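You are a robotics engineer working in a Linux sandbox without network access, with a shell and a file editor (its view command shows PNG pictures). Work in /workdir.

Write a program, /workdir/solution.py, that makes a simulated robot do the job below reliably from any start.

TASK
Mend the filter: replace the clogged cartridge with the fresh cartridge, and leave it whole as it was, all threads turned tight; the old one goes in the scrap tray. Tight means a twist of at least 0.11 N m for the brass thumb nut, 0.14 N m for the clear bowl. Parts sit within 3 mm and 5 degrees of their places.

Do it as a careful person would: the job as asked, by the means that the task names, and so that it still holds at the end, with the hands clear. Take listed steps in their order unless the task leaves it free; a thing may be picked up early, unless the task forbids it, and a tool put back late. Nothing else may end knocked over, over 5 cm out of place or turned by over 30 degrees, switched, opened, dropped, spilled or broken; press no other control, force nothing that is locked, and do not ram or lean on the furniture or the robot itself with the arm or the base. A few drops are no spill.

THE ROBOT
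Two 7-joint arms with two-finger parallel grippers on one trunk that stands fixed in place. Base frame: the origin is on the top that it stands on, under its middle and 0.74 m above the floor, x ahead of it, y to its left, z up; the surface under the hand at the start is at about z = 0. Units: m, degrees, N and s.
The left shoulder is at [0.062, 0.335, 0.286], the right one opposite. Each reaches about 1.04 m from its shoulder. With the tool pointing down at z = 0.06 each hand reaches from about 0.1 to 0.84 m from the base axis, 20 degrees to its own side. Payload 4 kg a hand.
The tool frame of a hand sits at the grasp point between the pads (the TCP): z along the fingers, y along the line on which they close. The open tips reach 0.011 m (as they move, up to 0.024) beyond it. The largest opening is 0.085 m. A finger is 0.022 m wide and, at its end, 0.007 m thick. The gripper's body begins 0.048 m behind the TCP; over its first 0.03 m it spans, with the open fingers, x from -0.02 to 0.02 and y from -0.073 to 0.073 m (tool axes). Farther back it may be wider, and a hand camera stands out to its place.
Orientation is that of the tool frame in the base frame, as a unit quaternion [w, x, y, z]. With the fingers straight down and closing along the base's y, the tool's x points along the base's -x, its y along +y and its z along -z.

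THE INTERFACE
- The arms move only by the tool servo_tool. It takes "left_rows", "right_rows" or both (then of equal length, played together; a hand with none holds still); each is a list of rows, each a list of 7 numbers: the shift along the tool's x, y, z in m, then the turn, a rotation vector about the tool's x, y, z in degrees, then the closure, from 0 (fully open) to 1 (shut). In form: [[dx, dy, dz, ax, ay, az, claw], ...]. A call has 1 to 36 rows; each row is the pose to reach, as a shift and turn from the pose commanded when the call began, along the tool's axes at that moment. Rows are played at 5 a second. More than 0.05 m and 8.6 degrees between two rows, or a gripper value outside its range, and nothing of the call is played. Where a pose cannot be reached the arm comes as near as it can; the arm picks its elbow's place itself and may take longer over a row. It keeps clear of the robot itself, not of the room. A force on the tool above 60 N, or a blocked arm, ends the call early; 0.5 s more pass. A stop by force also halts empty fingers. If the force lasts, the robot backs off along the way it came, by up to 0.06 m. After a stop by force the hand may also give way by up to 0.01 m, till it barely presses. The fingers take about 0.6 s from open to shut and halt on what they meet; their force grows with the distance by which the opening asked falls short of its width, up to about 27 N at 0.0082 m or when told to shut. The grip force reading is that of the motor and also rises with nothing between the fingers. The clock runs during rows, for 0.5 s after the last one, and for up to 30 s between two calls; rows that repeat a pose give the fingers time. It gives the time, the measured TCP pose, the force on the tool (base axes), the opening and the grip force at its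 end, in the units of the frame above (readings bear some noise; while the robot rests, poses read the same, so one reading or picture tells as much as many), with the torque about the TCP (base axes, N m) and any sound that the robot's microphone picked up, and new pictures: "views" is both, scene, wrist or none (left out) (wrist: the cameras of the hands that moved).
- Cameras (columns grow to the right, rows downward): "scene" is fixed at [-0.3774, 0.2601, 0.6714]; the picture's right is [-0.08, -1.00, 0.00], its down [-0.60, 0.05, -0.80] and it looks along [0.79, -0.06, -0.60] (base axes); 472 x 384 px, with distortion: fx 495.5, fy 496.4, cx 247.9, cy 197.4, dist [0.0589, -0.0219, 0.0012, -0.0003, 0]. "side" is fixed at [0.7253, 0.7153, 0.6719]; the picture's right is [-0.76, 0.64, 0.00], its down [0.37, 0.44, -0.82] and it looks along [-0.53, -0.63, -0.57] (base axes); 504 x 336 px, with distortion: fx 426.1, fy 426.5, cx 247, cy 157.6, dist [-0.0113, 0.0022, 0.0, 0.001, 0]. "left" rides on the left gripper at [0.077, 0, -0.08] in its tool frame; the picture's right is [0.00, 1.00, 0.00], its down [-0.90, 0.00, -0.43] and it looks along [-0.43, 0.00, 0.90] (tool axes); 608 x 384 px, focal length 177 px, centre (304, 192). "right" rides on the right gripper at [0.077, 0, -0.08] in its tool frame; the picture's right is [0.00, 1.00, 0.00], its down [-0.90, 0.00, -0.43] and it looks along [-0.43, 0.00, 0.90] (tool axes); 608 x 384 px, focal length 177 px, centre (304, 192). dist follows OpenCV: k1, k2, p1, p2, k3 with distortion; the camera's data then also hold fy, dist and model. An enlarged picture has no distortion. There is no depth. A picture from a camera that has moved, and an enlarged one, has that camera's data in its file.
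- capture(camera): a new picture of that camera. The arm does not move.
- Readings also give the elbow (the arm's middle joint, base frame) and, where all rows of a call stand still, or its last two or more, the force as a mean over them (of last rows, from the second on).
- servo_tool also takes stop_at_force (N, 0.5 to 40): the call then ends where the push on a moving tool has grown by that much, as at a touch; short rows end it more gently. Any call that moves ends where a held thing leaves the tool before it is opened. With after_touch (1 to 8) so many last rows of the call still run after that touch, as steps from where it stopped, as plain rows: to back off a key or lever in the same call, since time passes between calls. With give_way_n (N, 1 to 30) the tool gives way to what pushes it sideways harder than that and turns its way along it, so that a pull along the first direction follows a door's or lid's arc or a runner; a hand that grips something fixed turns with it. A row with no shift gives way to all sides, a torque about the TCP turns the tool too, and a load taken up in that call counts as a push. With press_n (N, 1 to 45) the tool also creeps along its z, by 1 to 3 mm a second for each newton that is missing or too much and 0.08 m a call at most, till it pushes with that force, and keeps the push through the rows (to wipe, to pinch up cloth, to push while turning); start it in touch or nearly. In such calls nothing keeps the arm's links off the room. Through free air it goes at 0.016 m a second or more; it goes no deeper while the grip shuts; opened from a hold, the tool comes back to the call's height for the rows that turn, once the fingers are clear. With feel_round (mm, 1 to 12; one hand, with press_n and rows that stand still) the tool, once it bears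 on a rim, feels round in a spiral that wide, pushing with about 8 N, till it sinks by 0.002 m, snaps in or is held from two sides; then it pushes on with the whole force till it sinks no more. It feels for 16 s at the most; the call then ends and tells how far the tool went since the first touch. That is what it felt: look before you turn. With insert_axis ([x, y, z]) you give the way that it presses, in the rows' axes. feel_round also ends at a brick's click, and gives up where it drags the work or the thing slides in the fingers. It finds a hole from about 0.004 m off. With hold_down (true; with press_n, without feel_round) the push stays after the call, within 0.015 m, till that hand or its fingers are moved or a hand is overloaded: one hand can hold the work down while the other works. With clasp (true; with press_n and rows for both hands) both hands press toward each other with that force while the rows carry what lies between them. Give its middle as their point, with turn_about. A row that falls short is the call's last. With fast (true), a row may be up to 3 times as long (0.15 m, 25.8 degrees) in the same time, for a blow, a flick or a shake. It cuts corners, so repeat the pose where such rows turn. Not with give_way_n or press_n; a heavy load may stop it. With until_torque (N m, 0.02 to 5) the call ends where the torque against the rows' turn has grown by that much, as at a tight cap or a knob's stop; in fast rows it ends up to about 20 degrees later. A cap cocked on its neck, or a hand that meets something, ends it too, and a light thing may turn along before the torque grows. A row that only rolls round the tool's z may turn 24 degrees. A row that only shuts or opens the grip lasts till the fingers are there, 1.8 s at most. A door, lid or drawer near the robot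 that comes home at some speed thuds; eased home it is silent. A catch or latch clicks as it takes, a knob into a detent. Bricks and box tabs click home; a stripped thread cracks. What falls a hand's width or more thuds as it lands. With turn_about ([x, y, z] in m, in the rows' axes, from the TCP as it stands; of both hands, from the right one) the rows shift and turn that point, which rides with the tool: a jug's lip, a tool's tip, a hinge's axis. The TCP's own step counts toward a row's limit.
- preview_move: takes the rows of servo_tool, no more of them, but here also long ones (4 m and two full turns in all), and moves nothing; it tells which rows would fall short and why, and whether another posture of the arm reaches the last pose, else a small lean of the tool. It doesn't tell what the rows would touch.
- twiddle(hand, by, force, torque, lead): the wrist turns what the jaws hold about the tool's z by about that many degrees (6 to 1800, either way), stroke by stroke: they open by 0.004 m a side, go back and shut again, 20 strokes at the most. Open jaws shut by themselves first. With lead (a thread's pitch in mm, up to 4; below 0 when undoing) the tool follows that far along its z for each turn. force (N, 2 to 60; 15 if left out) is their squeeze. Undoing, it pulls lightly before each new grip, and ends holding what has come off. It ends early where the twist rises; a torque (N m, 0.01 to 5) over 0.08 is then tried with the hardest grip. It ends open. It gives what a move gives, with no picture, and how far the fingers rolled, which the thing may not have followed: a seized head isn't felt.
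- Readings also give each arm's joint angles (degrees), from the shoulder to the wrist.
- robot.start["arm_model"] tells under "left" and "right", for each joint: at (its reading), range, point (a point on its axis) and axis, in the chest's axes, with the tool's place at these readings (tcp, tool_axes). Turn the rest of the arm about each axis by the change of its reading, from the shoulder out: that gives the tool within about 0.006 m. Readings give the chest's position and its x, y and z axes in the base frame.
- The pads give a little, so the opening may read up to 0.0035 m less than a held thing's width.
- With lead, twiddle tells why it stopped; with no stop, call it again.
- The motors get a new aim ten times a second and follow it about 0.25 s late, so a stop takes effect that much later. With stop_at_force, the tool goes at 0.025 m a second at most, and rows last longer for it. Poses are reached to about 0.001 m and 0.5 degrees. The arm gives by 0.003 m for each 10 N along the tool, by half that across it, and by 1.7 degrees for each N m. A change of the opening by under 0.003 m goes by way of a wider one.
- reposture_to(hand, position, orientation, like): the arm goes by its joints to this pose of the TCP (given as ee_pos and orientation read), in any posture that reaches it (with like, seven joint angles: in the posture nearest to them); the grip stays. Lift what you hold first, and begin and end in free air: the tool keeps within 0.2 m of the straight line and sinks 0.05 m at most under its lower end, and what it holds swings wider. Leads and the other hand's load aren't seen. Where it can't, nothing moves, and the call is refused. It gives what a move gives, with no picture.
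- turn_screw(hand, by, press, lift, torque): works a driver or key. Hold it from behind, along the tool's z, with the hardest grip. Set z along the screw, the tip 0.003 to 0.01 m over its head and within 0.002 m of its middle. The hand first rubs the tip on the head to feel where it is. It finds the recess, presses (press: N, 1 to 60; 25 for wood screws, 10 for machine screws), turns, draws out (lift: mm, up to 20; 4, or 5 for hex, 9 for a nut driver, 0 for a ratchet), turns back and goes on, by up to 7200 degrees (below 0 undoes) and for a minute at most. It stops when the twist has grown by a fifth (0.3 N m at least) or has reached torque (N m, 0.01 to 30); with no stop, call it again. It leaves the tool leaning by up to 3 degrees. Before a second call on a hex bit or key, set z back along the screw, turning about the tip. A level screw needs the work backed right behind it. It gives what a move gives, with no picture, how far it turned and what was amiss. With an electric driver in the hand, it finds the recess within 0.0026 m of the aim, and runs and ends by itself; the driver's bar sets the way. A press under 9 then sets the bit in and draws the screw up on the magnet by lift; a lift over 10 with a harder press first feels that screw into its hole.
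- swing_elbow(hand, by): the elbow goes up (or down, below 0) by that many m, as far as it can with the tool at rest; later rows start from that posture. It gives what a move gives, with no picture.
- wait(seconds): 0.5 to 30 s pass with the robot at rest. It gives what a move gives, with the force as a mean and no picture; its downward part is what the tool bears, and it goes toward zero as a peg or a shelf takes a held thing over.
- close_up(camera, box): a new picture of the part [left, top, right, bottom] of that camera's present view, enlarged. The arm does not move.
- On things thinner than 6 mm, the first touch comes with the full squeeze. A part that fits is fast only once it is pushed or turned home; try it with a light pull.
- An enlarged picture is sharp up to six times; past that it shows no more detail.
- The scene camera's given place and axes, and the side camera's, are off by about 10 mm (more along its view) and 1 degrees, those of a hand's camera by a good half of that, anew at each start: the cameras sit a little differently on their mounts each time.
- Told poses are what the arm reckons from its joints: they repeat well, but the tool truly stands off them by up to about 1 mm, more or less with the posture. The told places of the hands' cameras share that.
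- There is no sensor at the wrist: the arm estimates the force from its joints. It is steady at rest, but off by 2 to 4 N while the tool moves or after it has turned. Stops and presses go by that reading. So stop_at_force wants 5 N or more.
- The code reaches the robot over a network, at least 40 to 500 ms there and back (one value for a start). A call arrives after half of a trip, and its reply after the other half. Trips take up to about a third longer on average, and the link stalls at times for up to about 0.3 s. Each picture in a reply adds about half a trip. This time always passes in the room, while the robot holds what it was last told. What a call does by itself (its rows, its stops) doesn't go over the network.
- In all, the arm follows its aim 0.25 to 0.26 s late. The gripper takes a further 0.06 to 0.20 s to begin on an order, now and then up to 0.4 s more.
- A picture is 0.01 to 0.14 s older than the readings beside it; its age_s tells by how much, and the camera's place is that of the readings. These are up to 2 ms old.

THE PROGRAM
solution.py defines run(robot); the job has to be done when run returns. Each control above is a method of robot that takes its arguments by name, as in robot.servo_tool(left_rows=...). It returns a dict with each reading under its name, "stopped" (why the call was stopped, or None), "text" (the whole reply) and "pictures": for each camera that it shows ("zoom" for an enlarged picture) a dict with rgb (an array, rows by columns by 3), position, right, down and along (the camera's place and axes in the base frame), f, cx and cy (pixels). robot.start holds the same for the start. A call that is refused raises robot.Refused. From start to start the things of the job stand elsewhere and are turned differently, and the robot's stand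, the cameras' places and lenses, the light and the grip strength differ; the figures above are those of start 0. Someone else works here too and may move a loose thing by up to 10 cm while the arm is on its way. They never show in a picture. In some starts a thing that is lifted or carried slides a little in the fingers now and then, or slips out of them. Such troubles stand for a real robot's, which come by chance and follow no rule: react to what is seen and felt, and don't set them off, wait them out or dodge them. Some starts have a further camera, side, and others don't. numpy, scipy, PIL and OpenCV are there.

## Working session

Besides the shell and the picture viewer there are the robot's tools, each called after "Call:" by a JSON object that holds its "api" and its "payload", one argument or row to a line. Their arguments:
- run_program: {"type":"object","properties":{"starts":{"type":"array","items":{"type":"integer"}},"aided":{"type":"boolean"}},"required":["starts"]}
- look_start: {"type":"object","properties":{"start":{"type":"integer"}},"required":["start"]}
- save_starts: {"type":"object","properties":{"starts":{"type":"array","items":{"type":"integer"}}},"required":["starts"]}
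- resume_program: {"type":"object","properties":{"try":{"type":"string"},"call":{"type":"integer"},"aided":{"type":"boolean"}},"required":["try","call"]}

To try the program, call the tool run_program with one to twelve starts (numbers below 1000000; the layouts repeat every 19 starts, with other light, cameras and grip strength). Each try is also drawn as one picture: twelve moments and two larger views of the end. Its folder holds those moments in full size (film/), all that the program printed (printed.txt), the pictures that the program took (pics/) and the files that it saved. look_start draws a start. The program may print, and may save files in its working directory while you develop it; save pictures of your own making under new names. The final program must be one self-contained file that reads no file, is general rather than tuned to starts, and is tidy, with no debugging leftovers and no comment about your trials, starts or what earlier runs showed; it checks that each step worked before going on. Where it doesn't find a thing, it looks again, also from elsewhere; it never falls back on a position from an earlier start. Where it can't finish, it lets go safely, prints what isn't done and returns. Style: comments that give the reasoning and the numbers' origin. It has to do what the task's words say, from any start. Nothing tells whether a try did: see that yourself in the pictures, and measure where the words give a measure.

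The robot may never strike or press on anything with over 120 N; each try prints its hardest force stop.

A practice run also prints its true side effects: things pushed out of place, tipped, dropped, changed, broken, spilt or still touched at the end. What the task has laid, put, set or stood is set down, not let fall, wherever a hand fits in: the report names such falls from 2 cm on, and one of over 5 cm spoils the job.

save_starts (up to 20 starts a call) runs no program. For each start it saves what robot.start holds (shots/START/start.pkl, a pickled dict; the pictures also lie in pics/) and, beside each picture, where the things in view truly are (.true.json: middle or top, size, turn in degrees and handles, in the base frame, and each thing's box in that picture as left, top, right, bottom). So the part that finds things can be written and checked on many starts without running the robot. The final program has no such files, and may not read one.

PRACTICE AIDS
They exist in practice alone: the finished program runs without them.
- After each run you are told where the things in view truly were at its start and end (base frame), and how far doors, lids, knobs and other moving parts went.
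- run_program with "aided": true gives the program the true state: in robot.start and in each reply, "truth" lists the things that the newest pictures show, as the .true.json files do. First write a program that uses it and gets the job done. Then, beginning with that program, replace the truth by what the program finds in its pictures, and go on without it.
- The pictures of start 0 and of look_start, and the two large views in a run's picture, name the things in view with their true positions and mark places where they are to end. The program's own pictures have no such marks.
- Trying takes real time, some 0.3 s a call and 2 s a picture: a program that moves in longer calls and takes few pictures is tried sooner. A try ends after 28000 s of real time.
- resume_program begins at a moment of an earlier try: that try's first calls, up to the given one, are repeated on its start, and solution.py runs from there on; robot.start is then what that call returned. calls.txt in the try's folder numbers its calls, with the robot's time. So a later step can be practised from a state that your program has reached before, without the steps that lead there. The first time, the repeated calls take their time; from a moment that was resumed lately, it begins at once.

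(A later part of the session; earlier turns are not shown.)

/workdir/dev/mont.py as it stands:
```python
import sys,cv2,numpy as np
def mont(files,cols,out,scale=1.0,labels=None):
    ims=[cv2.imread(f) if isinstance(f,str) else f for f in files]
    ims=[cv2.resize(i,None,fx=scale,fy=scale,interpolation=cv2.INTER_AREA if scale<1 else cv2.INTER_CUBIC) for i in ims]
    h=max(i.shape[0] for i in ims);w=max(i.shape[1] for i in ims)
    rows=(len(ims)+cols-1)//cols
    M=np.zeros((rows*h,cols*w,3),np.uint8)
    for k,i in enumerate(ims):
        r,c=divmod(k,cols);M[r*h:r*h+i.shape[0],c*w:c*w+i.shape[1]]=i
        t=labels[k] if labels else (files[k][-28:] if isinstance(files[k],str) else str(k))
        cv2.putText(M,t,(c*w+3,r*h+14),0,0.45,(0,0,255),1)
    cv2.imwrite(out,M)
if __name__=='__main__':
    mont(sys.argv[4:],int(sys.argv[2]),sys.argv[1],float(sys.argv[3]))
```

View /tmp/a.png

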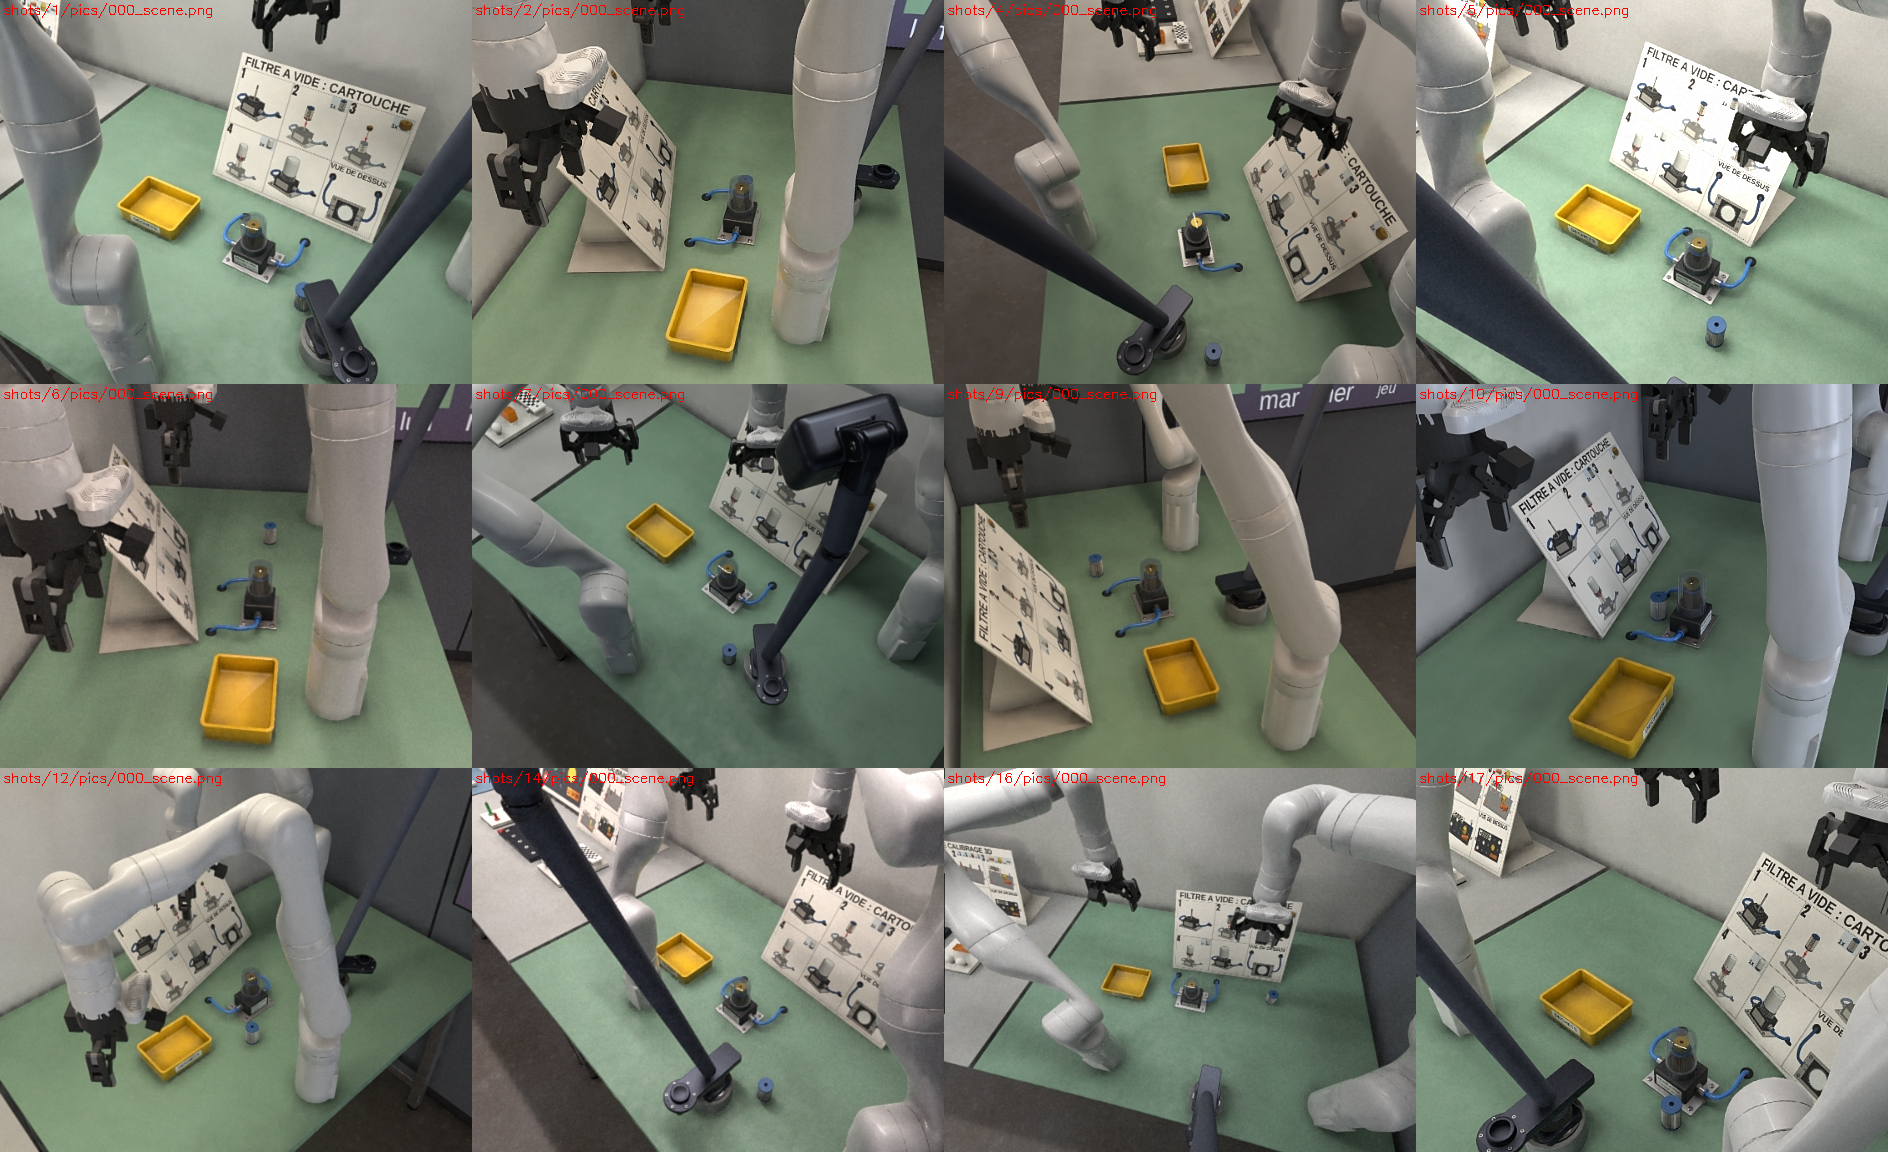

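View /tmp/b.png

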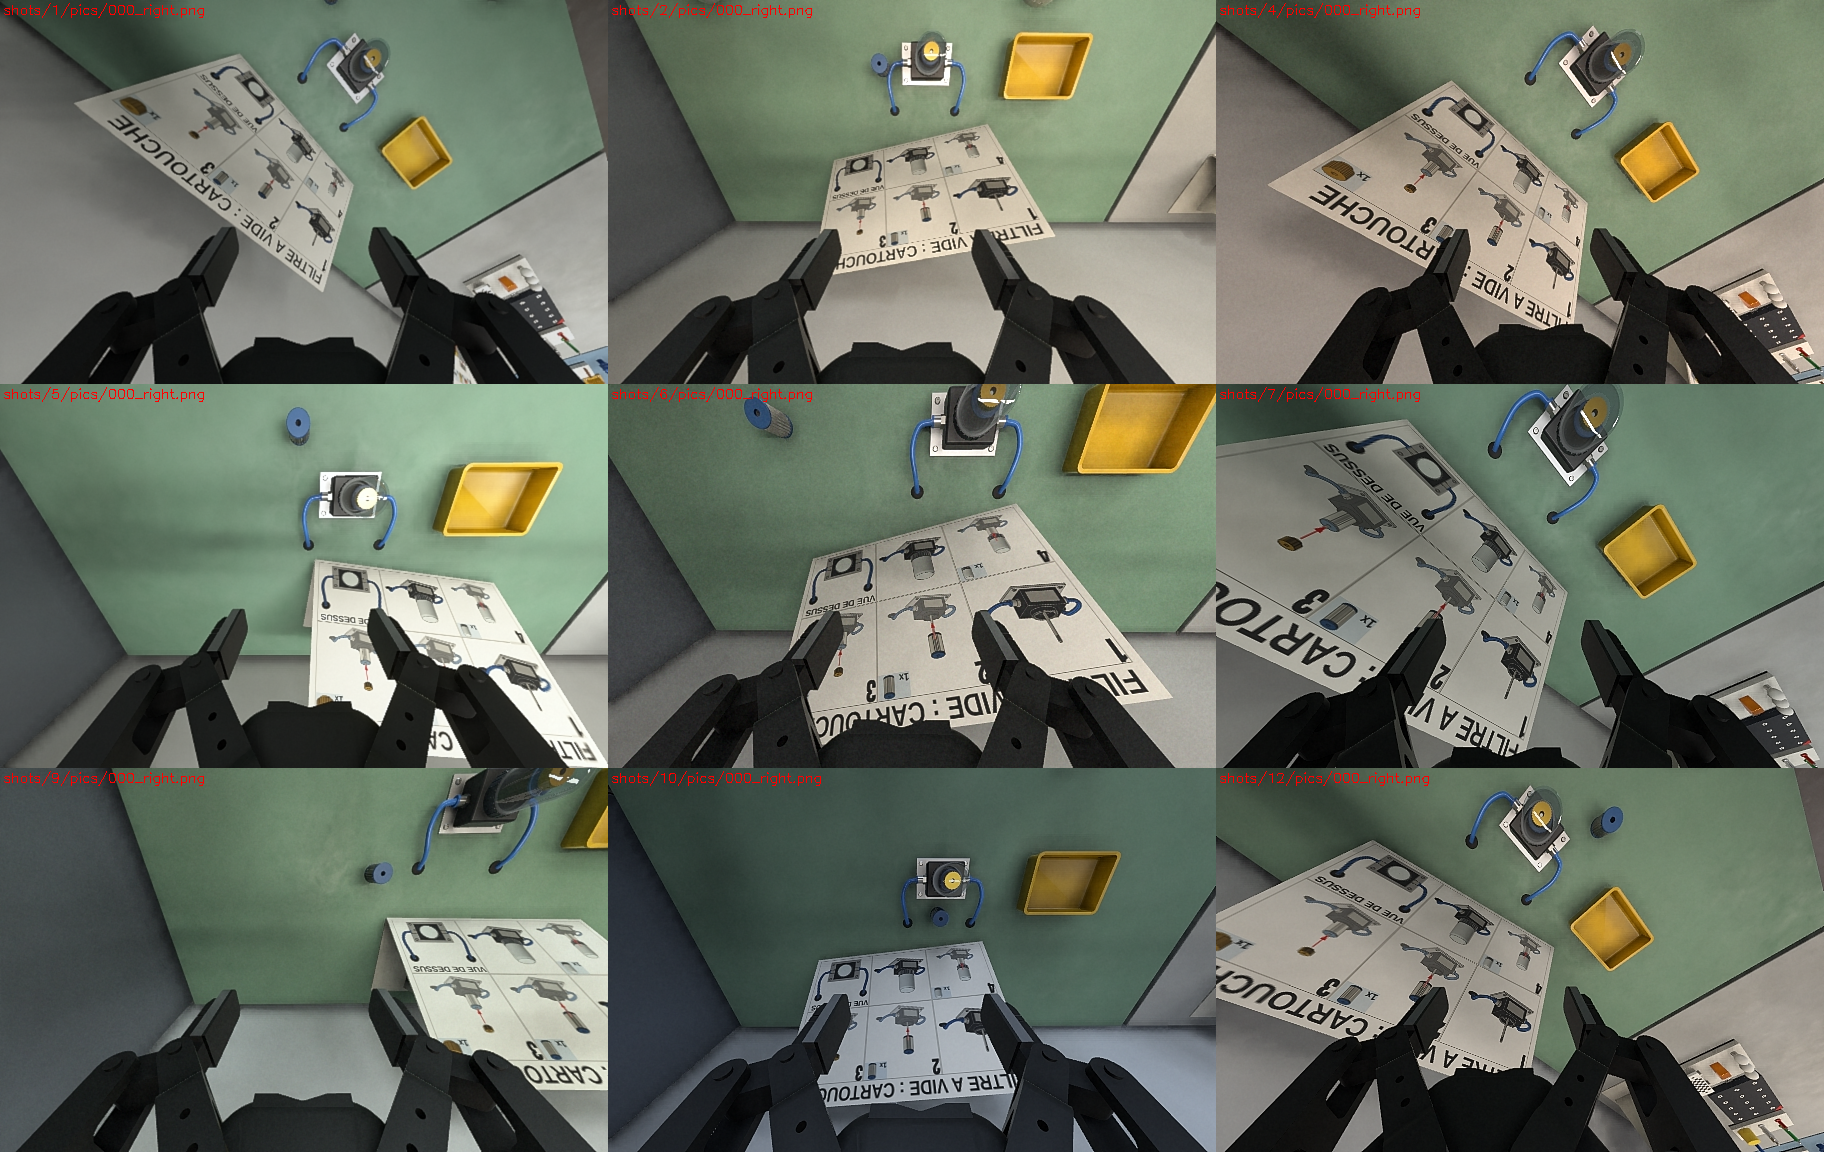

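```bash
cd /workdir && cat > dev/lib0.py <<'E'
import numpy as np, cv2, pickle
from scipy.spatial.transform import Rotation as Rot

def quat_R(q):
    return Rot.from_quat([q[1],q[2],q[3],q[0]]).as_matrix()
def R_quat(R):
    q=Rot.from_matrix(R).as_quat(); return [q[3],q[0],q[1],q[2]]
def down(yaw=0., pitch=0.):
    return Rot.from_euler('z',yaw,degrees=True).as_matrix()@np.diag([-1.,1,-1])@Rot.from_euler('y',pitch,degrees=True).as_matrix()
class Arm:
    def __init__(s,robot,hand):
        s.robot=robot; s.h=hand; s.r=robot.start; s.claw=0.
    def g(s,k): return s.r[s.h+'_'+k]
    @property
    def p(s): return np.array(s.g('ee_pos'))
    @property
    def R(s): return quat_R(s.g('orientation'))
    def rows(s,p,R=None,claw=None,step=0.04,ang=8.,hold=0):
        R0=s.R; R=R0 if R is None else R
        if claw is not None: s.claw=claw
        d=R0.T@(np.array(p)-s.p); w=Rot.from_matrix(R0.T@R).as_rotvec(degrees=True)
        n=max(1,int(np.ceil(max(np.linalg.norm(d)/step,np.linalg.norm(w)/ang))))
        rows=[[*(d*k/n),*(w*k/n),s.claw] for k in range(1,n+1)]
        return [[float(v) for v in r] for r in rows+[rows[-1]]*hold]
    def servo(s,rows,tag='',**k):
        s.r=s.robot.servo_tool(**{s.h+'_rows':rows},**k); s.show(tag); return s.r
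    def move(s,p,R=None,claw=None,step=0.04,ang=8.,hold=0,tag='',**k):
        rows=s.rows(p,R,claw,step,ang,hold)
        while len(rows)>36:
            s.servo(rows[:30],tag,**k)
            if s.r['stopped']: return s.r
            rows=s.rows(p,R,claw,step,ang,hold)
        return s.servo(rows,tag,**k)
    def show(s,tag=''):
        R=s.R
        extra=[l for l in s.r['text'].split('\n') if not l.startswith(('left_','right_','chest','time_s'))]
        print(f"[{tag}] t={s.r['time_s']} p={s.g('ee_pos')} yaw={np.degrees(np.arctan2(-R[1,0],-R[0,0])):.1f} z={R[:2,2].round(4)} F={s.g('force')} T={s.g('ft_torque')} o={s.g('opening')} gf={s.g('finger_force')} q={s.g('joint angles')} stop={s.r['stopped']}", ' | '.join(extra)[:600])
    def call(s,name,tag='',**k):
        s.r=getattr(s.robot,name)(**k); s.show(tag or name); return s.r
def truth(r):
    return {t['name']:t for t in r.get('truth',[]) if 'centre' in t}
E
cat dev/lib0.py > solution.py; cat >> solution.py <<'E'
def run(robot):
    T=truth(robot.start); print(robot.start.get('truth'))
    a=Arm(robot,'right')
    c=np.array(T['clear bowl']['centre'])
    a.move([c[0]+0.02,c[1]-0.02,0.33],down(-55))
    a.move([c[0]+0.02,c[1]-0.02,0.25],down(-55,-35),views='both')
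    r=robot.close_up(camera='right',box=[154,0,454,260]); print(r['text']); print({k:(v if k!='rgb' else v.shape) for k,v in r['pictures']['zoom'].items()}, list(r))
    r=robot.close_up(camera='scene',box=[260,50,472,310])
    r=robot.close_up(camera='scene',box=[280,225,380,325])
    a.move([c[0],c[1],0.17],down(0),views='both')
    r=robot.close_up(camera='right',box=[244,100,364,220]); print(r['text']); print({k:(v if k!='rgb' else v.shape) for k,v in r['pictures']['zoom'].items()}, list(r))
    print(r.get('truth'))
    a.move([c[0]-0.07,c[1],0.14],down(0,-30),views='both')
    r=robot.close_up(camera='right',box=[224,60,384,220])
    r=robot.close_up(camera='side',box=[200,135,300,215])
E
```

```text
(no output)
```

Call:
{"api": "run_program", "payload": {
  "starts": [0],
  "aided": true
}}

```text
start 0: the program ran to its end; ended at 10 s after 10 calls; force stops 0; side effects: none; picture: runs/002_start0/film.png
truly, at the start (base frame, m): fresh cartridge middle [0.086, 0.113, 0.026], turned -34.0 degrees; brass thumb nut middle [0.223, 0.074, 0.106], turned -135.0 degrees; clear bowl middle [0.223, 0.074, 0.087], turned -135.0 degrees; clogged cartridge middle [0.223, 0.074, 0.072], turned -135.0 degrees; scrap tray top [0.407, 0.244, 0.004], turned -135.0 degrees; leaflet middle [0.424, -0.057, 0.133], turned -148.0 degrees; scrap tray middle [0.407, 0.244, 0.02], turned -135.0 degrees
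truly, at the end (base frame, m): fresh cartridge middle [0.086, 0.113, 0.026], turned -34.0 degrees; brass thumb nut middle [0.223, 0.074, 0.106], turned -135.0 degrees; clear bowl middle [0.223, 0.074, 0.087], turned -135.0 degrees; clogged cartridge middle [0.223, 0.074, 0.072], turned -135.0 degrees; scrap tray top [0.407, 0.244, 0.004], turned -135.0 degrees; leaflet middle [0.424, -0.057, 0.133], turned -148.0 degrees; scrap tray middle [0.407, 0.244, 0.02], turned -135.0 degrees
n about the tool's z of: [280.0, -120.0]
[] t=3.8 p=[0.2432, 0.0541, 0.2498] yaw=-55.1 z=[ 0.3293 -0.4665] F=[-0.3, 0.5, 1.1] T=[0.22, 0.34, 0.39] o=0.0852 gf=0.0 q=[86.3, 35.6, 9.0, 77.8, 19.7, 91.6, 43.4] stop=None right joints allow a turn about the tool's z of: [170.0, -160.0]
1.48 times; it has an f, cx and cy of its own
{'position': array([0.1811, 0.1432, 0.2715]), 'right': array([0.8189, 0.5738, 0.0041]), 'down': array([ 0.2823, -0.409 ,  0.8678]), 'along': array([ 0.4997, -0.7095, -0.4969]), 'f': 261.8, 'cx': 304.0, 'cy': 283.6, 'age_s': 0.031, 'rgb': (384, 608, 3)} ['stopped', 'text', '1.48 times; it has an f, cx and cy of its own', 'truth', 'pictures']
[] t=7.0 p=[0.2232, 0.0738, 0.17] yaw=0.3 z=[0.002 0.   ] F=[-0.2, 0.7, 0.5] T=[-0.1, 0.05, 0.09] o=0.0852 gf=0.1 q=[59.5, 26.3, -11.9, 100.3, 6.6, 54.0, 106.2] stop=None right joints allow a turn about the tool's z of: [330.0, -120.0]
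3.20 times; it has an f, cx and cy of its own
{'position': array([0.146 , 0.0739, 0.2498]), 'right': array([-0.003 ,  1.    ,  0.0021]), 'down': array([0.9024, 0.0018, 0.4309]), 'along': array([ 0.4309,  0.0032, -0.9024]), 'f': 567.2, 'cx': 304.0, 'cy': 294.4, 'age_s': 0.013, 'rgb': (384, 608, 3)} ['stopped', 'text', '3.20 times; it has an f, cx and cy of its own', 'truth', 'pictures']
[{'name': 'fresh cartridge', 'centre': [0.086, 0.113, 0.026], 'size': [0.034, 0.034, 0.052], 'yaw': -34.0, 'tilt': 0, 'foot_top_z': [0.0, 0.052]}, {'name': 'brass thumb nut', 'centre': [0.223, 0.074, 0.106], 'size': [0.026, 0.026, 0.016], 'yaw': -135.0, 'tilt': 0, 'foot_top_z': [0.098, 0.114]}, {'name': 'clear bowl', 'centre': [0.223, 0.074, 0.087], 'size': [0.055, 0.055, 0.081], 'yaw': -135.0, 'tilt': 0, 'foot_top_z': [0.046, 0.127]}, {'name': 'clogged cartridge', 'centre': [0.223, 0.074, 0.072], 'size': [0.034, 0.034, 0.052], 'yaw': -135.0, 'tilt': 0, 'foot_top_z': [0.046, 0.098]}, {'name': 'scrap tray', 'top': [0.407, 0.244, 0.004], 'size': [0.134, 0.094], 'yaw': -135.0}, {'name': 'leaflet', 'centre': [0.424, -0.057, 0.133], 'size': [0.42, 0.193, 0.265], 'yaw': -148.0, 'tilt': 0, 'foot_top_z': [0.0, 0.265]}, {'name': 'scrap tray', 'centre': [0.407, 0.244, 0.02], 'size': [0.15, 0.11, 0.04], 'yaw': -135.0, 'tilt': 0, 'foot_top_z': [0.0, 0.04]}]
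[] t=8.9 p=[0.1524, 0.0733, 0.1398] yaw=-0.0 z=[ 0.5003 -0.0063] F=[-0.2, -0.2, 1.5] T=[-0.03, 0.22, 0.17] o=0.0852 gf=0.0 q=[110.7, 30.3, 17.0, 111.0, 29.7, 47.2, 62.4] stop=None right joints allow a turn about the tool's z of: [80.0, -130.0]
```

```bash
cd /workdir && ls -R runs/002_start0 | head -50; cat runs/002_start0/calls.txt | cut -c1-200; python3 dev/mont.py /tmp/a.png 3 1 runs/002_start0/pics/*zoom*.png  runs/002_start0/pics/00[1-9]*right*.png
```

```text
runs/002_start0:
calls.txt
film
film.png
pics
printed.txt
solution.py

runs/002_start0/film:
00_0s.png
01_0s.png
02_4s.png
03_4s.png
04_4s.png
05_7s.png
06_7s.png
07_9s.png
08_9s.png
09_9s.png
10_10s.png
11_10s.png

runs/002_start0/pics:
000_left.json
000_left.png
000_right.json
000_right.png
000_scene.json
000_scene.png
000_side.json
000_side.png
002_right.json
002_right.png
002_scene.json
002_scene.png
003_zoom.json
003_zoom.png
004_zoom.json
004_zoom.png
005_zoom.json
005_zoom.png
006_right.json
006_right.png
006_scene.json
006_scene.png
007_zoom.json
007_zoom.png
008_right.json
008_right.png
008_scene.json
1 2.0 s servo_tool
2 3.8 s servo_tool
3 4.1 s close_up
4 4.3 s close_up
5 4.5 s close_up
6 7.0 s servo_tool
7 7.3 s close_up
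8 8.9 s servo_tool
9 9.2 s close_up
10 9.4 s close_up
```

View /tmp/a.png

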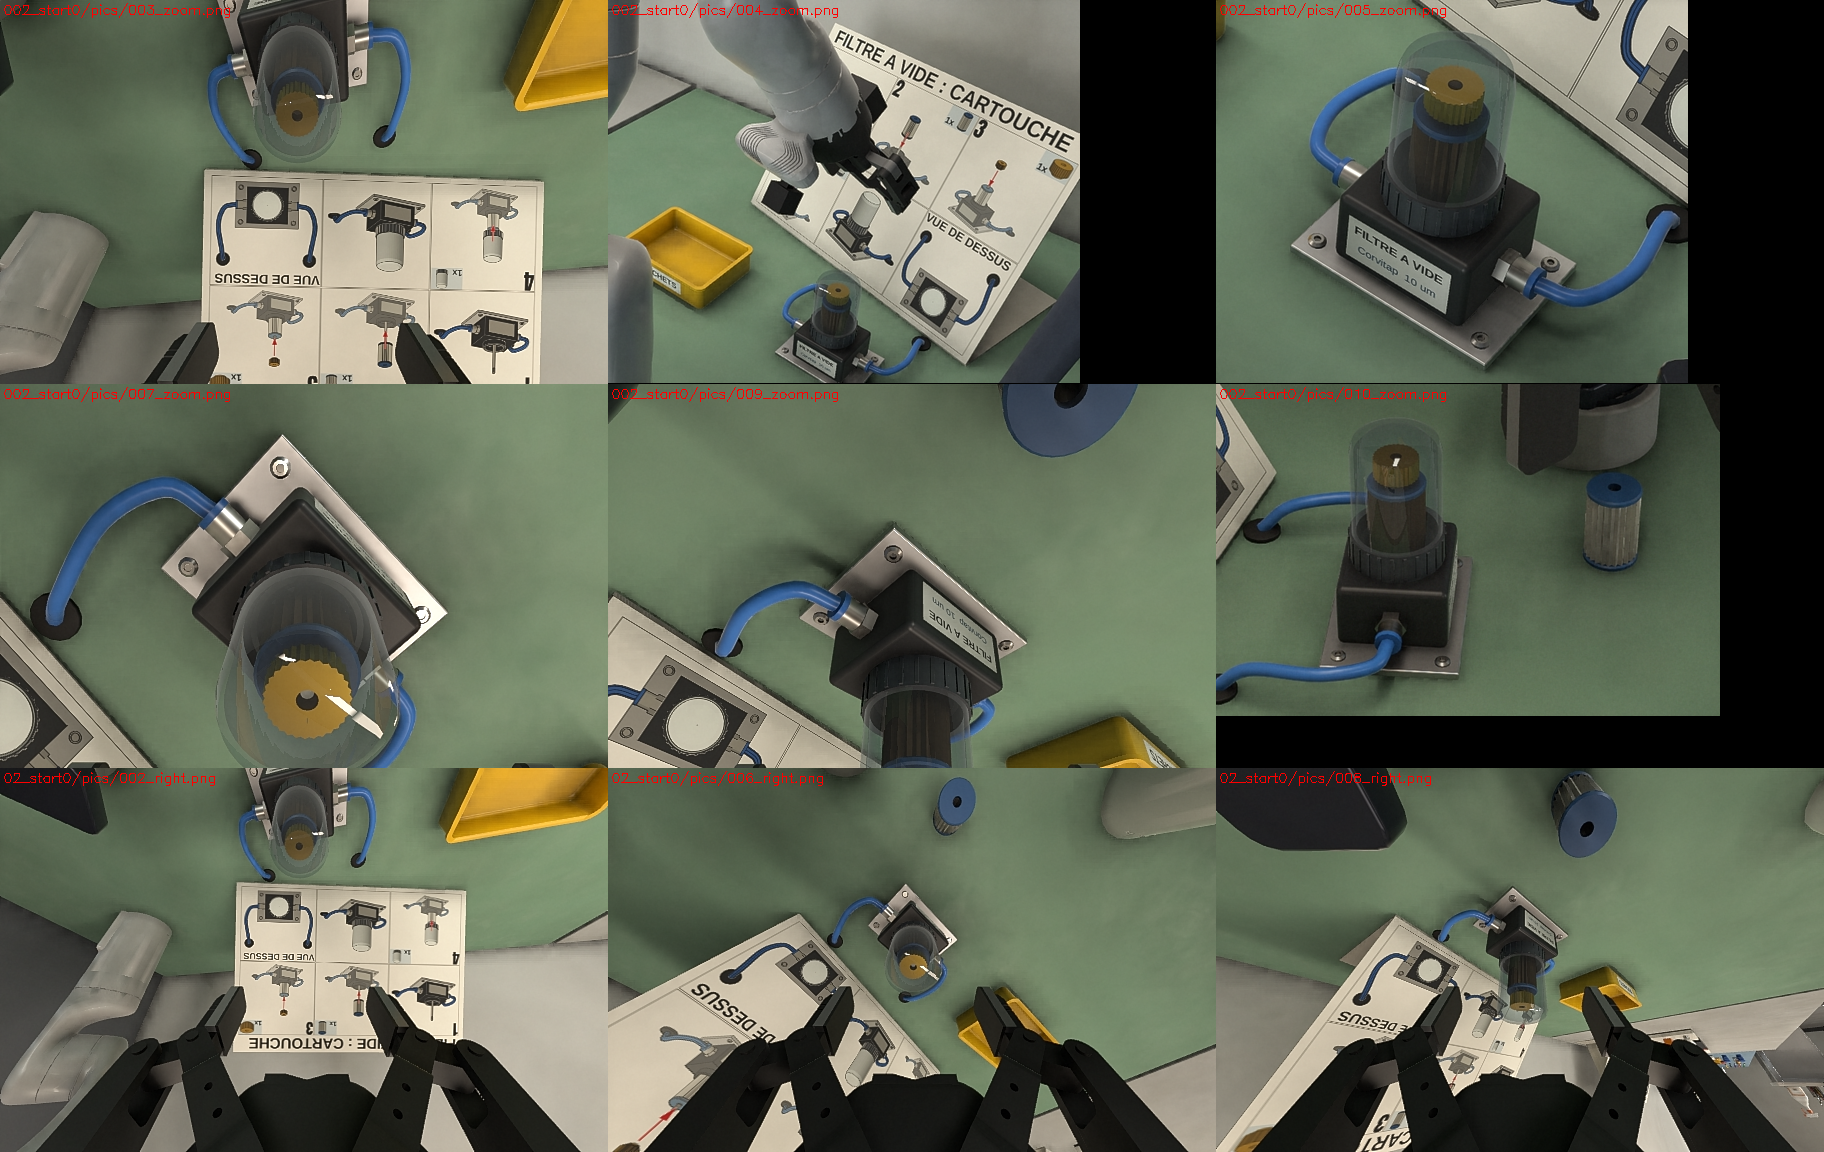

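```bash
cd /workdir && cat dev/lib0.py > solution.py; cat >> solution.py <<'E'
def tr(robot,*names):
    r=robot.capture(camera='scene'); T=truth(r)
    for n in names: print('   TRUE',T.get(n))
def run(robot):
    T=truth(robot.start)
    a=Arm(robot,'right')
    c=np.array(T['clear bowl']['centre'])
    a.move([c[0],c[1],0.33],down(0))
    a.move([c[0],c[1],0.17],down(0))
    a.move([c[0],c[1],0.108],down(0),step=0.015)
    a.move([c[0],c[1],0.108],down(0),claw=0.5,hold=2)
    for k in range(5):
        r=a.call('twiddle',hand='right',by=-270,lead=-2.5,force=25)
        print(r['text'] if k==0 else '')
        tr(robot,'clear bowl')
        robot.close_up(camera='scene',box=[270,205,390,325])
        if 'off' in r['text']: break
E
```

```text
(no output)
```

Call:
{"api": "run_program", "payload": {
  "starts": [0],
  "aided": true
}}

```text
start 0: the program ran to its end; ended at 87 s after 13 calls; force stops 0; side effects: filter bowl is still touched; picture: runs/003_start0/film.png
truly, at the start (base frame, m): fresh cartridge middle [0.086, 0.113, 0.026], turned -34.0 degrees; brass thumb nut middle [0.223, 0.074, 0.106], turned -135.0 degrees; clear bowl middle [0.223, 0.074, 0.087], turned -135.0 degrees; clogged cartridge middle [0.223, 0.074, 0.072], turned -135.0 degrees; scrap tray top [0.407, 0.244, 0.004], turned -135.0 degrees; leaflet middle [0.424, -0.057, 0.133], turned -148.0 degrees; scrap tray middle [0.407, 0.244, 0.02], turned -135.0 degrees
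truly, at the end (base frame, m): fresh cartridge middle [0.086, 0.113, 0.026], turned -34.0 degrees; brass thumb nut middle [0.223, 0.074, 0.106], turned -135.0 degrees; clear bowl middle [0.223, 0.074, 0.093], turned -45.0 degrees; clogged cartridge middle [0.223, 0.074, 0.072], turned -135.0 degrees; scrap tray top [0.407, 0.244, 0.004], turned -135.0 degrees; leaflet middle [0.424, -0.057, 0.133], turned -148.0 degrees; scrap tray middle [0.407, 0.244, 0.02], turned -135.0 degrees
, 0.108] yaw=-0.0 z=[ 0.    -0.002] F=[-0.2, -0.3, 3.1] T=[0.14, 0.13, 0.04] o=0.0852 gf=0.2 q=[65.5, 31.5, -3.3, 105.0, 2.6, 43.6, 109.8] stop=None right joints allow a turn about the tool's z of: [260.0, -120.0]
[] t=6.1 p=[0.2231, 0.0734, 0.1085] yaw=-0.0 z=[ 0.    -0.004] F=[-2.0, -2.4, 3.2] T=[-0.16, -0.06, 0.04] o=0.0516 gf=22.6 q=[65.6, 31.5, -3.3, 104.9, 2.6, 43.9, 109.8] stop=None right joints allow a turn about the tool's z of: [260.0, -120.0]
[twiddle] t=29.5 p=[0.2227, 0.073, 0.1106] yaw=90.3 z=[ 0.0071 -0.0042] F=[-3.5, -2.6, -0.7] T=[0.03, -0.6, -0.44] o=0.0652 gf=0.1 q=[34.9, 43.1, -53.0, 103.7, 42.1, 55.4, 164.1] stop=None fingers rolled: -270.0 | strokes: 3
time_s: 29.5
left_ee_pos: [0.4315, 0.4548, 0.3879]
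left_orientation: [0.001, 0.0, 1.0, 0.0]
left_force: [1.0, -0.4, -0.6]
left_mean force: [1.01, -0.16, -0.64]
left_ft_torque: [-0.05, 0.22, -0.12]
left_opening: 0.0852
left_finger_force: 0.1
left_joint angles: [22.7, 13.6, 54.9, 81.1, -11.1, 90.9, -148.8]
left_elbow: [0.1589, 0.297, 0.6939]
right_ee_pos: [0.2227, 0.073, 0.1106]
right_orientation: [-0.001, 0.709, -0.705, 0.004]
right_force: [-3.5, -2.6, -0.7]
right_mean force: [-3.5, -2.33, -0.7]
right_ft_torque: [0.03, -0.6, -0.44]
right_opening: 0.0652
right_finger_force: 0.1
right_joint angles: [34.9, 43.1, -53.0, 103.7, 42.1, 55.4, 164.1]
right_elbow: [0.2969, -0.1739, 0.5969]
chest position: [0.0, -0.0, 0.2856]
chest axes: [[1.0, 0.0, 0.0], [0.0, 1.0, 0.0], [0.0, 0.0, 1.0]]
fingers rolled: -270.0
strokes: 3
   TRUE {'name': 'clear bowl', 'centre': [0.223, 0.074, 0.089], 'size': [0.055, 0.055, 0.081], 'yaw': 135.0, 'tilt': 0, 'foot_top_z': [0.048, 0.129]}
[twiddle] t=65.4 p=[0.2225, 0.0735, 0.1132] yaw=0.6 z=[0.01  0.006] F=[-0.9, -2.2, 1.2] T=[0.34, -0.08, 0.03] o=0.0652 gf=0.1 q=[42.8, 36.6, -38.2, 104.5, 30.1, 48.9, 84.8] stop=None fingers rolled: -270.0 | strokes: 3

   TRUE {'name': 'clear bowl', 'centre': [0.223, 0.074, 0.091], 'size': [0.055, 0.055, 0.081], 'yaw': 45.0, 'tilt': 0, 'foot_top_z': [0.051, 0.132]}
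[twiddle] t=87.0 p=[0.2227, 0.0727, 0.1206] yaw=90.4 z=[-0.      0.0085] F=[-4.3, -2.0, -0.9] T=[-0.04, -0.63, -0.41] o=0.0516 gf=26.3 q=[29.5, 47.3, -63.7, 103.6, 48.7, 61.2, 158.5] stop=it has come off its thread and is still held fingers rolled: -270.0 | strokes: 3 | stopped: it has come off its thread and is still held

   TRUE {'name': 'clear bowl', 'centre': [0.223, 0.074, 0.093], 'size': [0.055, 0.055, 0.081], 'yaw': -45.0, 'tilt': 0, 'foot_top_z': [0.052, 0.133]}
```

```bash
cd /workdir && cat runs/003_start0/printed.txt
```

```text
[] t=1.8 p=[0.2224, 0.0741, 0.3299] yaw=-0.0 z=[0.002 0.   ] F=[-1.8, -1.6, 1.2] T=[0.22, -0.22, -0.01] o=0.0852 gf=0.0 q=[64.3, 17.4, -5.2, 81.5, 1.7, 81.2, 110.5] stop=None right joints allow a turn about the tool's z of: [330.0, -70.0]
[] t=3.2 p=[0.2234, 0.074, 0.1695] yaw=0.0 z=[ 0.002 -0.002] F=[-0.6, -0.2, 1.3] T=[0.07, 0.06, 0.13] o=0.0852 gf=0.0 q=[64.7, 25.9, -4.5, 100.4, 2.5, 53.8, 109.8] stop=None right joints allow a turn about the tool's z of: [310.0, -120.0]
[] t=4.8 p=[0.2231, 0.0737, 0.108] yaw=-0.0 z=[ 0.    -0.002] F=[-0.2, -0.3, 3.1] T=[0.14, 0.13, 0.04] o=0.0852 gf=0.2 q=[65.5, 31.5, -3.3, 105.0, 2.6, 43.6, 109.8] stop=None right joints allow a turn about the tool's z of: [260.0, -120.0]
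[] t=6.1 p=[0.2231, 0.0734, 0.1085] yaw=-0.0 z=[ 0.    -0.004] F=[-2.0, -2.4, 3.2] T=[-0.16, -0.06, 0.04] o=0.0516 gf=22.6 q=[65.6, 31.5, -3.3, 104.9, 2.6, 43.9, 109.8] stop=None right joints allow a turn about the tool's z of: [260.0, -120.0]
[twiddle] t=29.5 p=[0.2227, 0.073, 0.1106] yaw=90.3 z=[ 0.0071 -0.0042] F=[-3.5, -2.6, -0.7] T=[0.03, -0.6, -0.44] o=0.0652 gf=0.1 q=[34.9, 43.1, -53.0, 103.7, 42.1, 55.4, 164.1] stop=None fingers rolled: -270.0 | strokes: 3
time_s: 29.5
left_ee_pos: [0.4315, 0.4548, 0.3879]
left_orientation: [0.001, 0.0, 1.0, 0.0]
left_force: [1.0, -0.4, -0.6]
left_mean force: [1.01, -0.16, -0.64]
left_ft_torque: [-0.05, 0.22, -0.12]
left_opening: 0.0852
left_finger_force: 0.1
left_joint angles: [22.7, 13.6, 54.9, 81.1, -11.1, 90.9, -148.8]
left_elbow: [0.1589, 0.297, 0.6939]
right_ee_pos: [0.2227, 0.073, 0.1106]
right_orientation: [-0.001, 0.709, -0.705, 0.004]
right_force: [-3.5, -2.6, -0.7]
right_mean force: [-3.5, -2.33, -0.7]
right_ft_torque: [0.03, -0.6, -0.44]
right_opening: 0.0652
right_finger_force: 0.1
right_joint angles: [34.9, 43.1, -53.0, 103.7, 42.1, 55.4, 164.1]
right_elbow: [0.2969, -0.1739, 0.5969]
chest position: [0.0, -0.0, 0.2856]
chest axes: [[1.0, 0.0, 0.0], [0.0, 1.0, 0.0], [0.0, 0.0, 1.0]]
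fingers rolled: -270.0
strokes: 3
   TRUE {'name': 'clear bowl', 'centre': [0.223, 0.074, 0.089], 'size': [0.055, 0.055, 0.081], 'yaw': 135.0, 'tilt': 0, 'foot_top_z': [0.048, 0.129]}
[twiddle] t=65.4 p=[0.2225, 0.0735, 0.1132] yaw=0.6 z=[0.01  0.006] F=[-0.9, -2.2, 1.2] T=[0.34, -0.08, 0.03] o=0.0652 gf=0.1 q=[42.8, 36.6, -38.2, 104.5, 30.1, 48.9, 84.8] stop=None fingers rolled: -270.0 | strokes: 3

   TRUE {'name': 'clear bowl', 'centre': [0.223, 0.074, 0.091], 'size': [0.055, 0.055, 0.081], 'yaw': 45.0, 'tilt': 0, 'foot_top_z': [0.051, 0.132]}
[twiddle] t=87.0 p=[0.2227, 0.0727, 0.1206] yaw=90.4 z=[-0.      0.0085] F=[-4.3, -2.0, -0.9] T=[-0.04, -0.63, -0.41] o=0.0516 gf=26.3 q=[29.5, 47.3, -63.7, 103.6, 48.7, 61.2, 158.5] stop=it has come off its thread and is still held fingers rolled: -270.0 | strokes: 3 | stopped: it has come off its thread and is still held

   TRUE {'name': 'clear bowl', 'centre': [0.223, 0.074, 0.093], 'size': [0.055, 0.055, 0.081], 'yaw': -45.0, 'tilt': 0, 'foot_top_z': [0.052, 0.133]}
```

```bash
cd /workdir && cat >> dev/lib0.py <<'E'
def tr(robot,*names):
    r=robot.capture(camera='scene'); T=truth(r)
    for n in names:
        t=T.get(n); print('   TRUE',n,t and (t['centre'],t['yaw'],t['tilt'],t['foot_top_z']))
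E
sed -i "s/if not l.startswith(('left_','right_','chest','time_s'))\]/if not l.startswith(('left','right','chest','time_s'))]/" dev/lib0.py
cat dev/lib0.py > solution.py; cat >> solution.py <<'E'
def run(robot):
    a=Arm(robot,'right'); a.claw=1
    c=np.array([0.223,0.074])
    robot.close_up(camera='side',box=[190,115,280,215])
    a.move([c[0],c[1],0.20],step=0.01,tag='lift')
    tr(robot,'clear bowl')
    robot.close_up(camera='side',box=[180,85,290,215])
    a.move([c[0],c[1],0.20],down(-45),views='wrist')
    b=[0.22,-0.08]
    a.move([*b,0.20],down(-45))
    a.move([*b,0.085],down(-45))
    a.move([*b,0.055],down(-45),step=0.002,stop_at_force=6,tag='setdown')
    tr(robot,'clear bowl')
    a.move(a.p,claw=0,hold=2)
    a.move([*b,0.17],down(-45),views='wrist')
    tr(robot,'clear bowl')
    a.move([*c,0.17],down(-45),claw=0.4)
    a.move([*c,0.14],down(-45),views='wrist')
    robot.close_up(camera='right',box=[244,160,364,280])
    a.move([*c,0.122],down(-45),step=0.005)
    robot.close_up(camera='side',box=[200,115,270,185])
    a.move([*c,0.122],down(-45),claw=0.8,hold=2)
    robot.close_up(camera='scene',box=[290,205,370,285])
    for k in range(12):
        r=a.call('twiddle',hand='right',by=-360,lead=-1.5,force=25)
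        tr(robot,'brass thumb nut')
        if r['stopped']: break
    robot.close_up(camera='scene',box=[290,205,370,285])
    robot.close_up(camera='right',box=[244,160,364,280])
E
```

```text
(no output)
```

Call:
{"api": "resume_program", "payload": {
  "try": "003_start0",
  "call": 13,
  "aided": true
}}

```text
start 0: the program ran to its end; ended at 365 s after 35 calls; force stops 0; side effects: filter nut is still touched; picture: runs/004_start0/film.png
truly, at the start (base frame, m): fresh cartridge middle [0.086, 0.113, 0.026], turned -34.0 degrees; brass thumb nut middle [0.223, 0.074, 0.106], turned -135.0 degrees; clear bowl middle [0.223, 0.074, 0.087], turned -135.0 degrees; clogged cartridge middle [0.223, 0.074, 0.072], turned -135.0 degrees; scrap tray top [0.407, 0.244, 0.004], turned -135.0 degrees; leaflet middle [0.424, -0.057, 0.133], turned -148.0 degrees; scrap tray middle [0.407, 0.244, 0.02], turned -135.0 degrees
truly, at the end (base frame, m): fresh cartridge middle [0.086, 0.113, 0.026], turned -34.0 degrees; brass thumb nut middle [0.223, 0.074, 0.117], turned 3.0 degrees; clear bowl middle [0.22, -0.082, 0.042], turned -180.0 degrees; clogged cartridge middle [0.223, 0.074, 0.072], turned -135.0 degrees; scrap tray top [0.407, 0.244, 0.004], turned -135.0 degrees; leaflet middle [0.438, -0.071, 0.133], turned -143.0 degrees; scrap tray middle [0.407, 0.244, 0.02], turned -135.0 degrees
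0.0004 0.0063] F=[2.4, -1.7, 1.2] T=[0.18, 0.44, 0.14] o=0.0512 gf=0.1 q=[45.9, 34.3, -32.5, 103.5, 23.7, 48.8, 45.4] stop=None 
[] t=110.2 p=[0.2232, 0.0733, 0.1222] yaw=-45.0 z=[ 0.0003 -0.0045] F=[-0.2, -4.4, 1.9] T=[0.16, 0.13, 0.04] o=0.026 gf=25.9 q=[46.1, 34.4, -32.5, 103.2, 23.6, 49.5, 45.3] stop=None 
[twiddle] t=150.0 p=[0.2226, 0.0737, 0.1235] yaw=-45.0 z=[-0.0052 -0.0022] F=[0.4, 0.6, -1.0] T=[-0.16, 0.22, 0.05] o=0.0388 gf=0.1 q=[45.4, 34.5, -33.3, 103.0, 23.8, 49.8, 45.3] stop=None fingers rolled: -360.0 | strokes: 4
   TRUE brass thumb nut ([0.223, 0.074, 0.107], -136.0, 0, [0.099, 0.115])
[twiddle] t=191.4 p=[0.2228, 0.0735, 0.1248] yaw=-44.8 z=[-0.0082  0.0012] F=[1.6, -0.2, 0.0] T=[-0.01, 0.4, 0.02] o=0.0388 gf=0.1 q=[44.8, 34.4, -33.8, 103.1, 23.6, 49.8, 45.7] stop=None fingers rolled: -360.0 | strokes: 4
   TRUE brass thumb nut ([0.223, 0.074, 0.108], -136.0, 0, [0.1, 0.116])
[twiddle] t=232.5 p=[0.2226, 0.0735, 0.1261] yaw=-45.0 z=[-0.0108  0.0001] F=[1.9, 0.9, -1.1] T=[-0.3, 0.36, 0.14] o=0.0388 gf=0.1 q=[44.5, 34.4, -34.1, 103.0, 23.6, 50.0, 45.6] stop=None fingers rolled: -360.0 | strokes: 4
   TRUE brass thumb nut ([0.223, 0.074, 0.109], -137.0, 0, [0.101, 0.117])
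[twiddle] t=273.3 p=[0.2231, 0.0735, 0.1273] yaw=-45.0 z=[-0.0115 -0.0017] F=[1.0, 0.0, -1.0] T=[-0.05, 0.32, 0.18] o=0.0388 gf=0.0 q=[44.4, 34.5, -34.3, 102.6, 23.5, 50.7, 45.7] stop=None fingers rolled: -360.0 | strokes: 4
   TRUE brass thumb nut ([0.223, 0.074, 0.11], -138.0, 0, [0.102, 0.118])
[twiddle] t=314.1 p=[0.223, 0.0734, 0.1289] yaw=-44.9 z=[-0.012 -0.008] F=[0.6, 0.3, -0.6] T=[-0.09, 0.2, -0.02] o=0.0388 gf=0.0 q=[44.5, 34.5, -34.3, 102.2, 23.4, 51.3, 45.9] stop=None fingers rolled: -360.0 | strokes: 4
   TRUE brass thumb nut ([0.223, 0.074, 0.111], -140.0, 0, [0.103, 0.119])
[twiddle] t=355.5 p=[0.2231, 0.0733, 0.1303] yaw=-45.2 z=[-0.0168 -0.0039] F=[0.0, -1.3, 0.7] T=[0.1, 0.11, 0.09] o=0.0396 gf=0.0 q=[44.3, 34.2, -34.3, 102.3, 22.9, 51.2, 46.1] stop=None fingers rolled: -360.0 | strokes: 4
   TRUE brass thumb nut ([0.223, 0.074, 0.112], -147.0, 0, [0.104, 0.12])
[twiddle] t=364.8 p=[0.2231, 0.0736, 0.1355] yaw=105.0 z=[-0.0149 -0.0062] F=[-5.2, -0.6, -6.5] T=[-0.46, -0.83, -0.57] o=0.0252 gf=26.5 q=[27.0, 51.3, -71.7, 101.1, 51.7, 68.8, 170.8] stop=it has come off its thread and is still held fingers rolled: -150.0 | strokes: 2 | stopped: it has come off its thread and is still held
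   TRUE brass thumb nut ([0.223, 0.074, 0.117], 3.0, 2, [0.109, 0.125])
```

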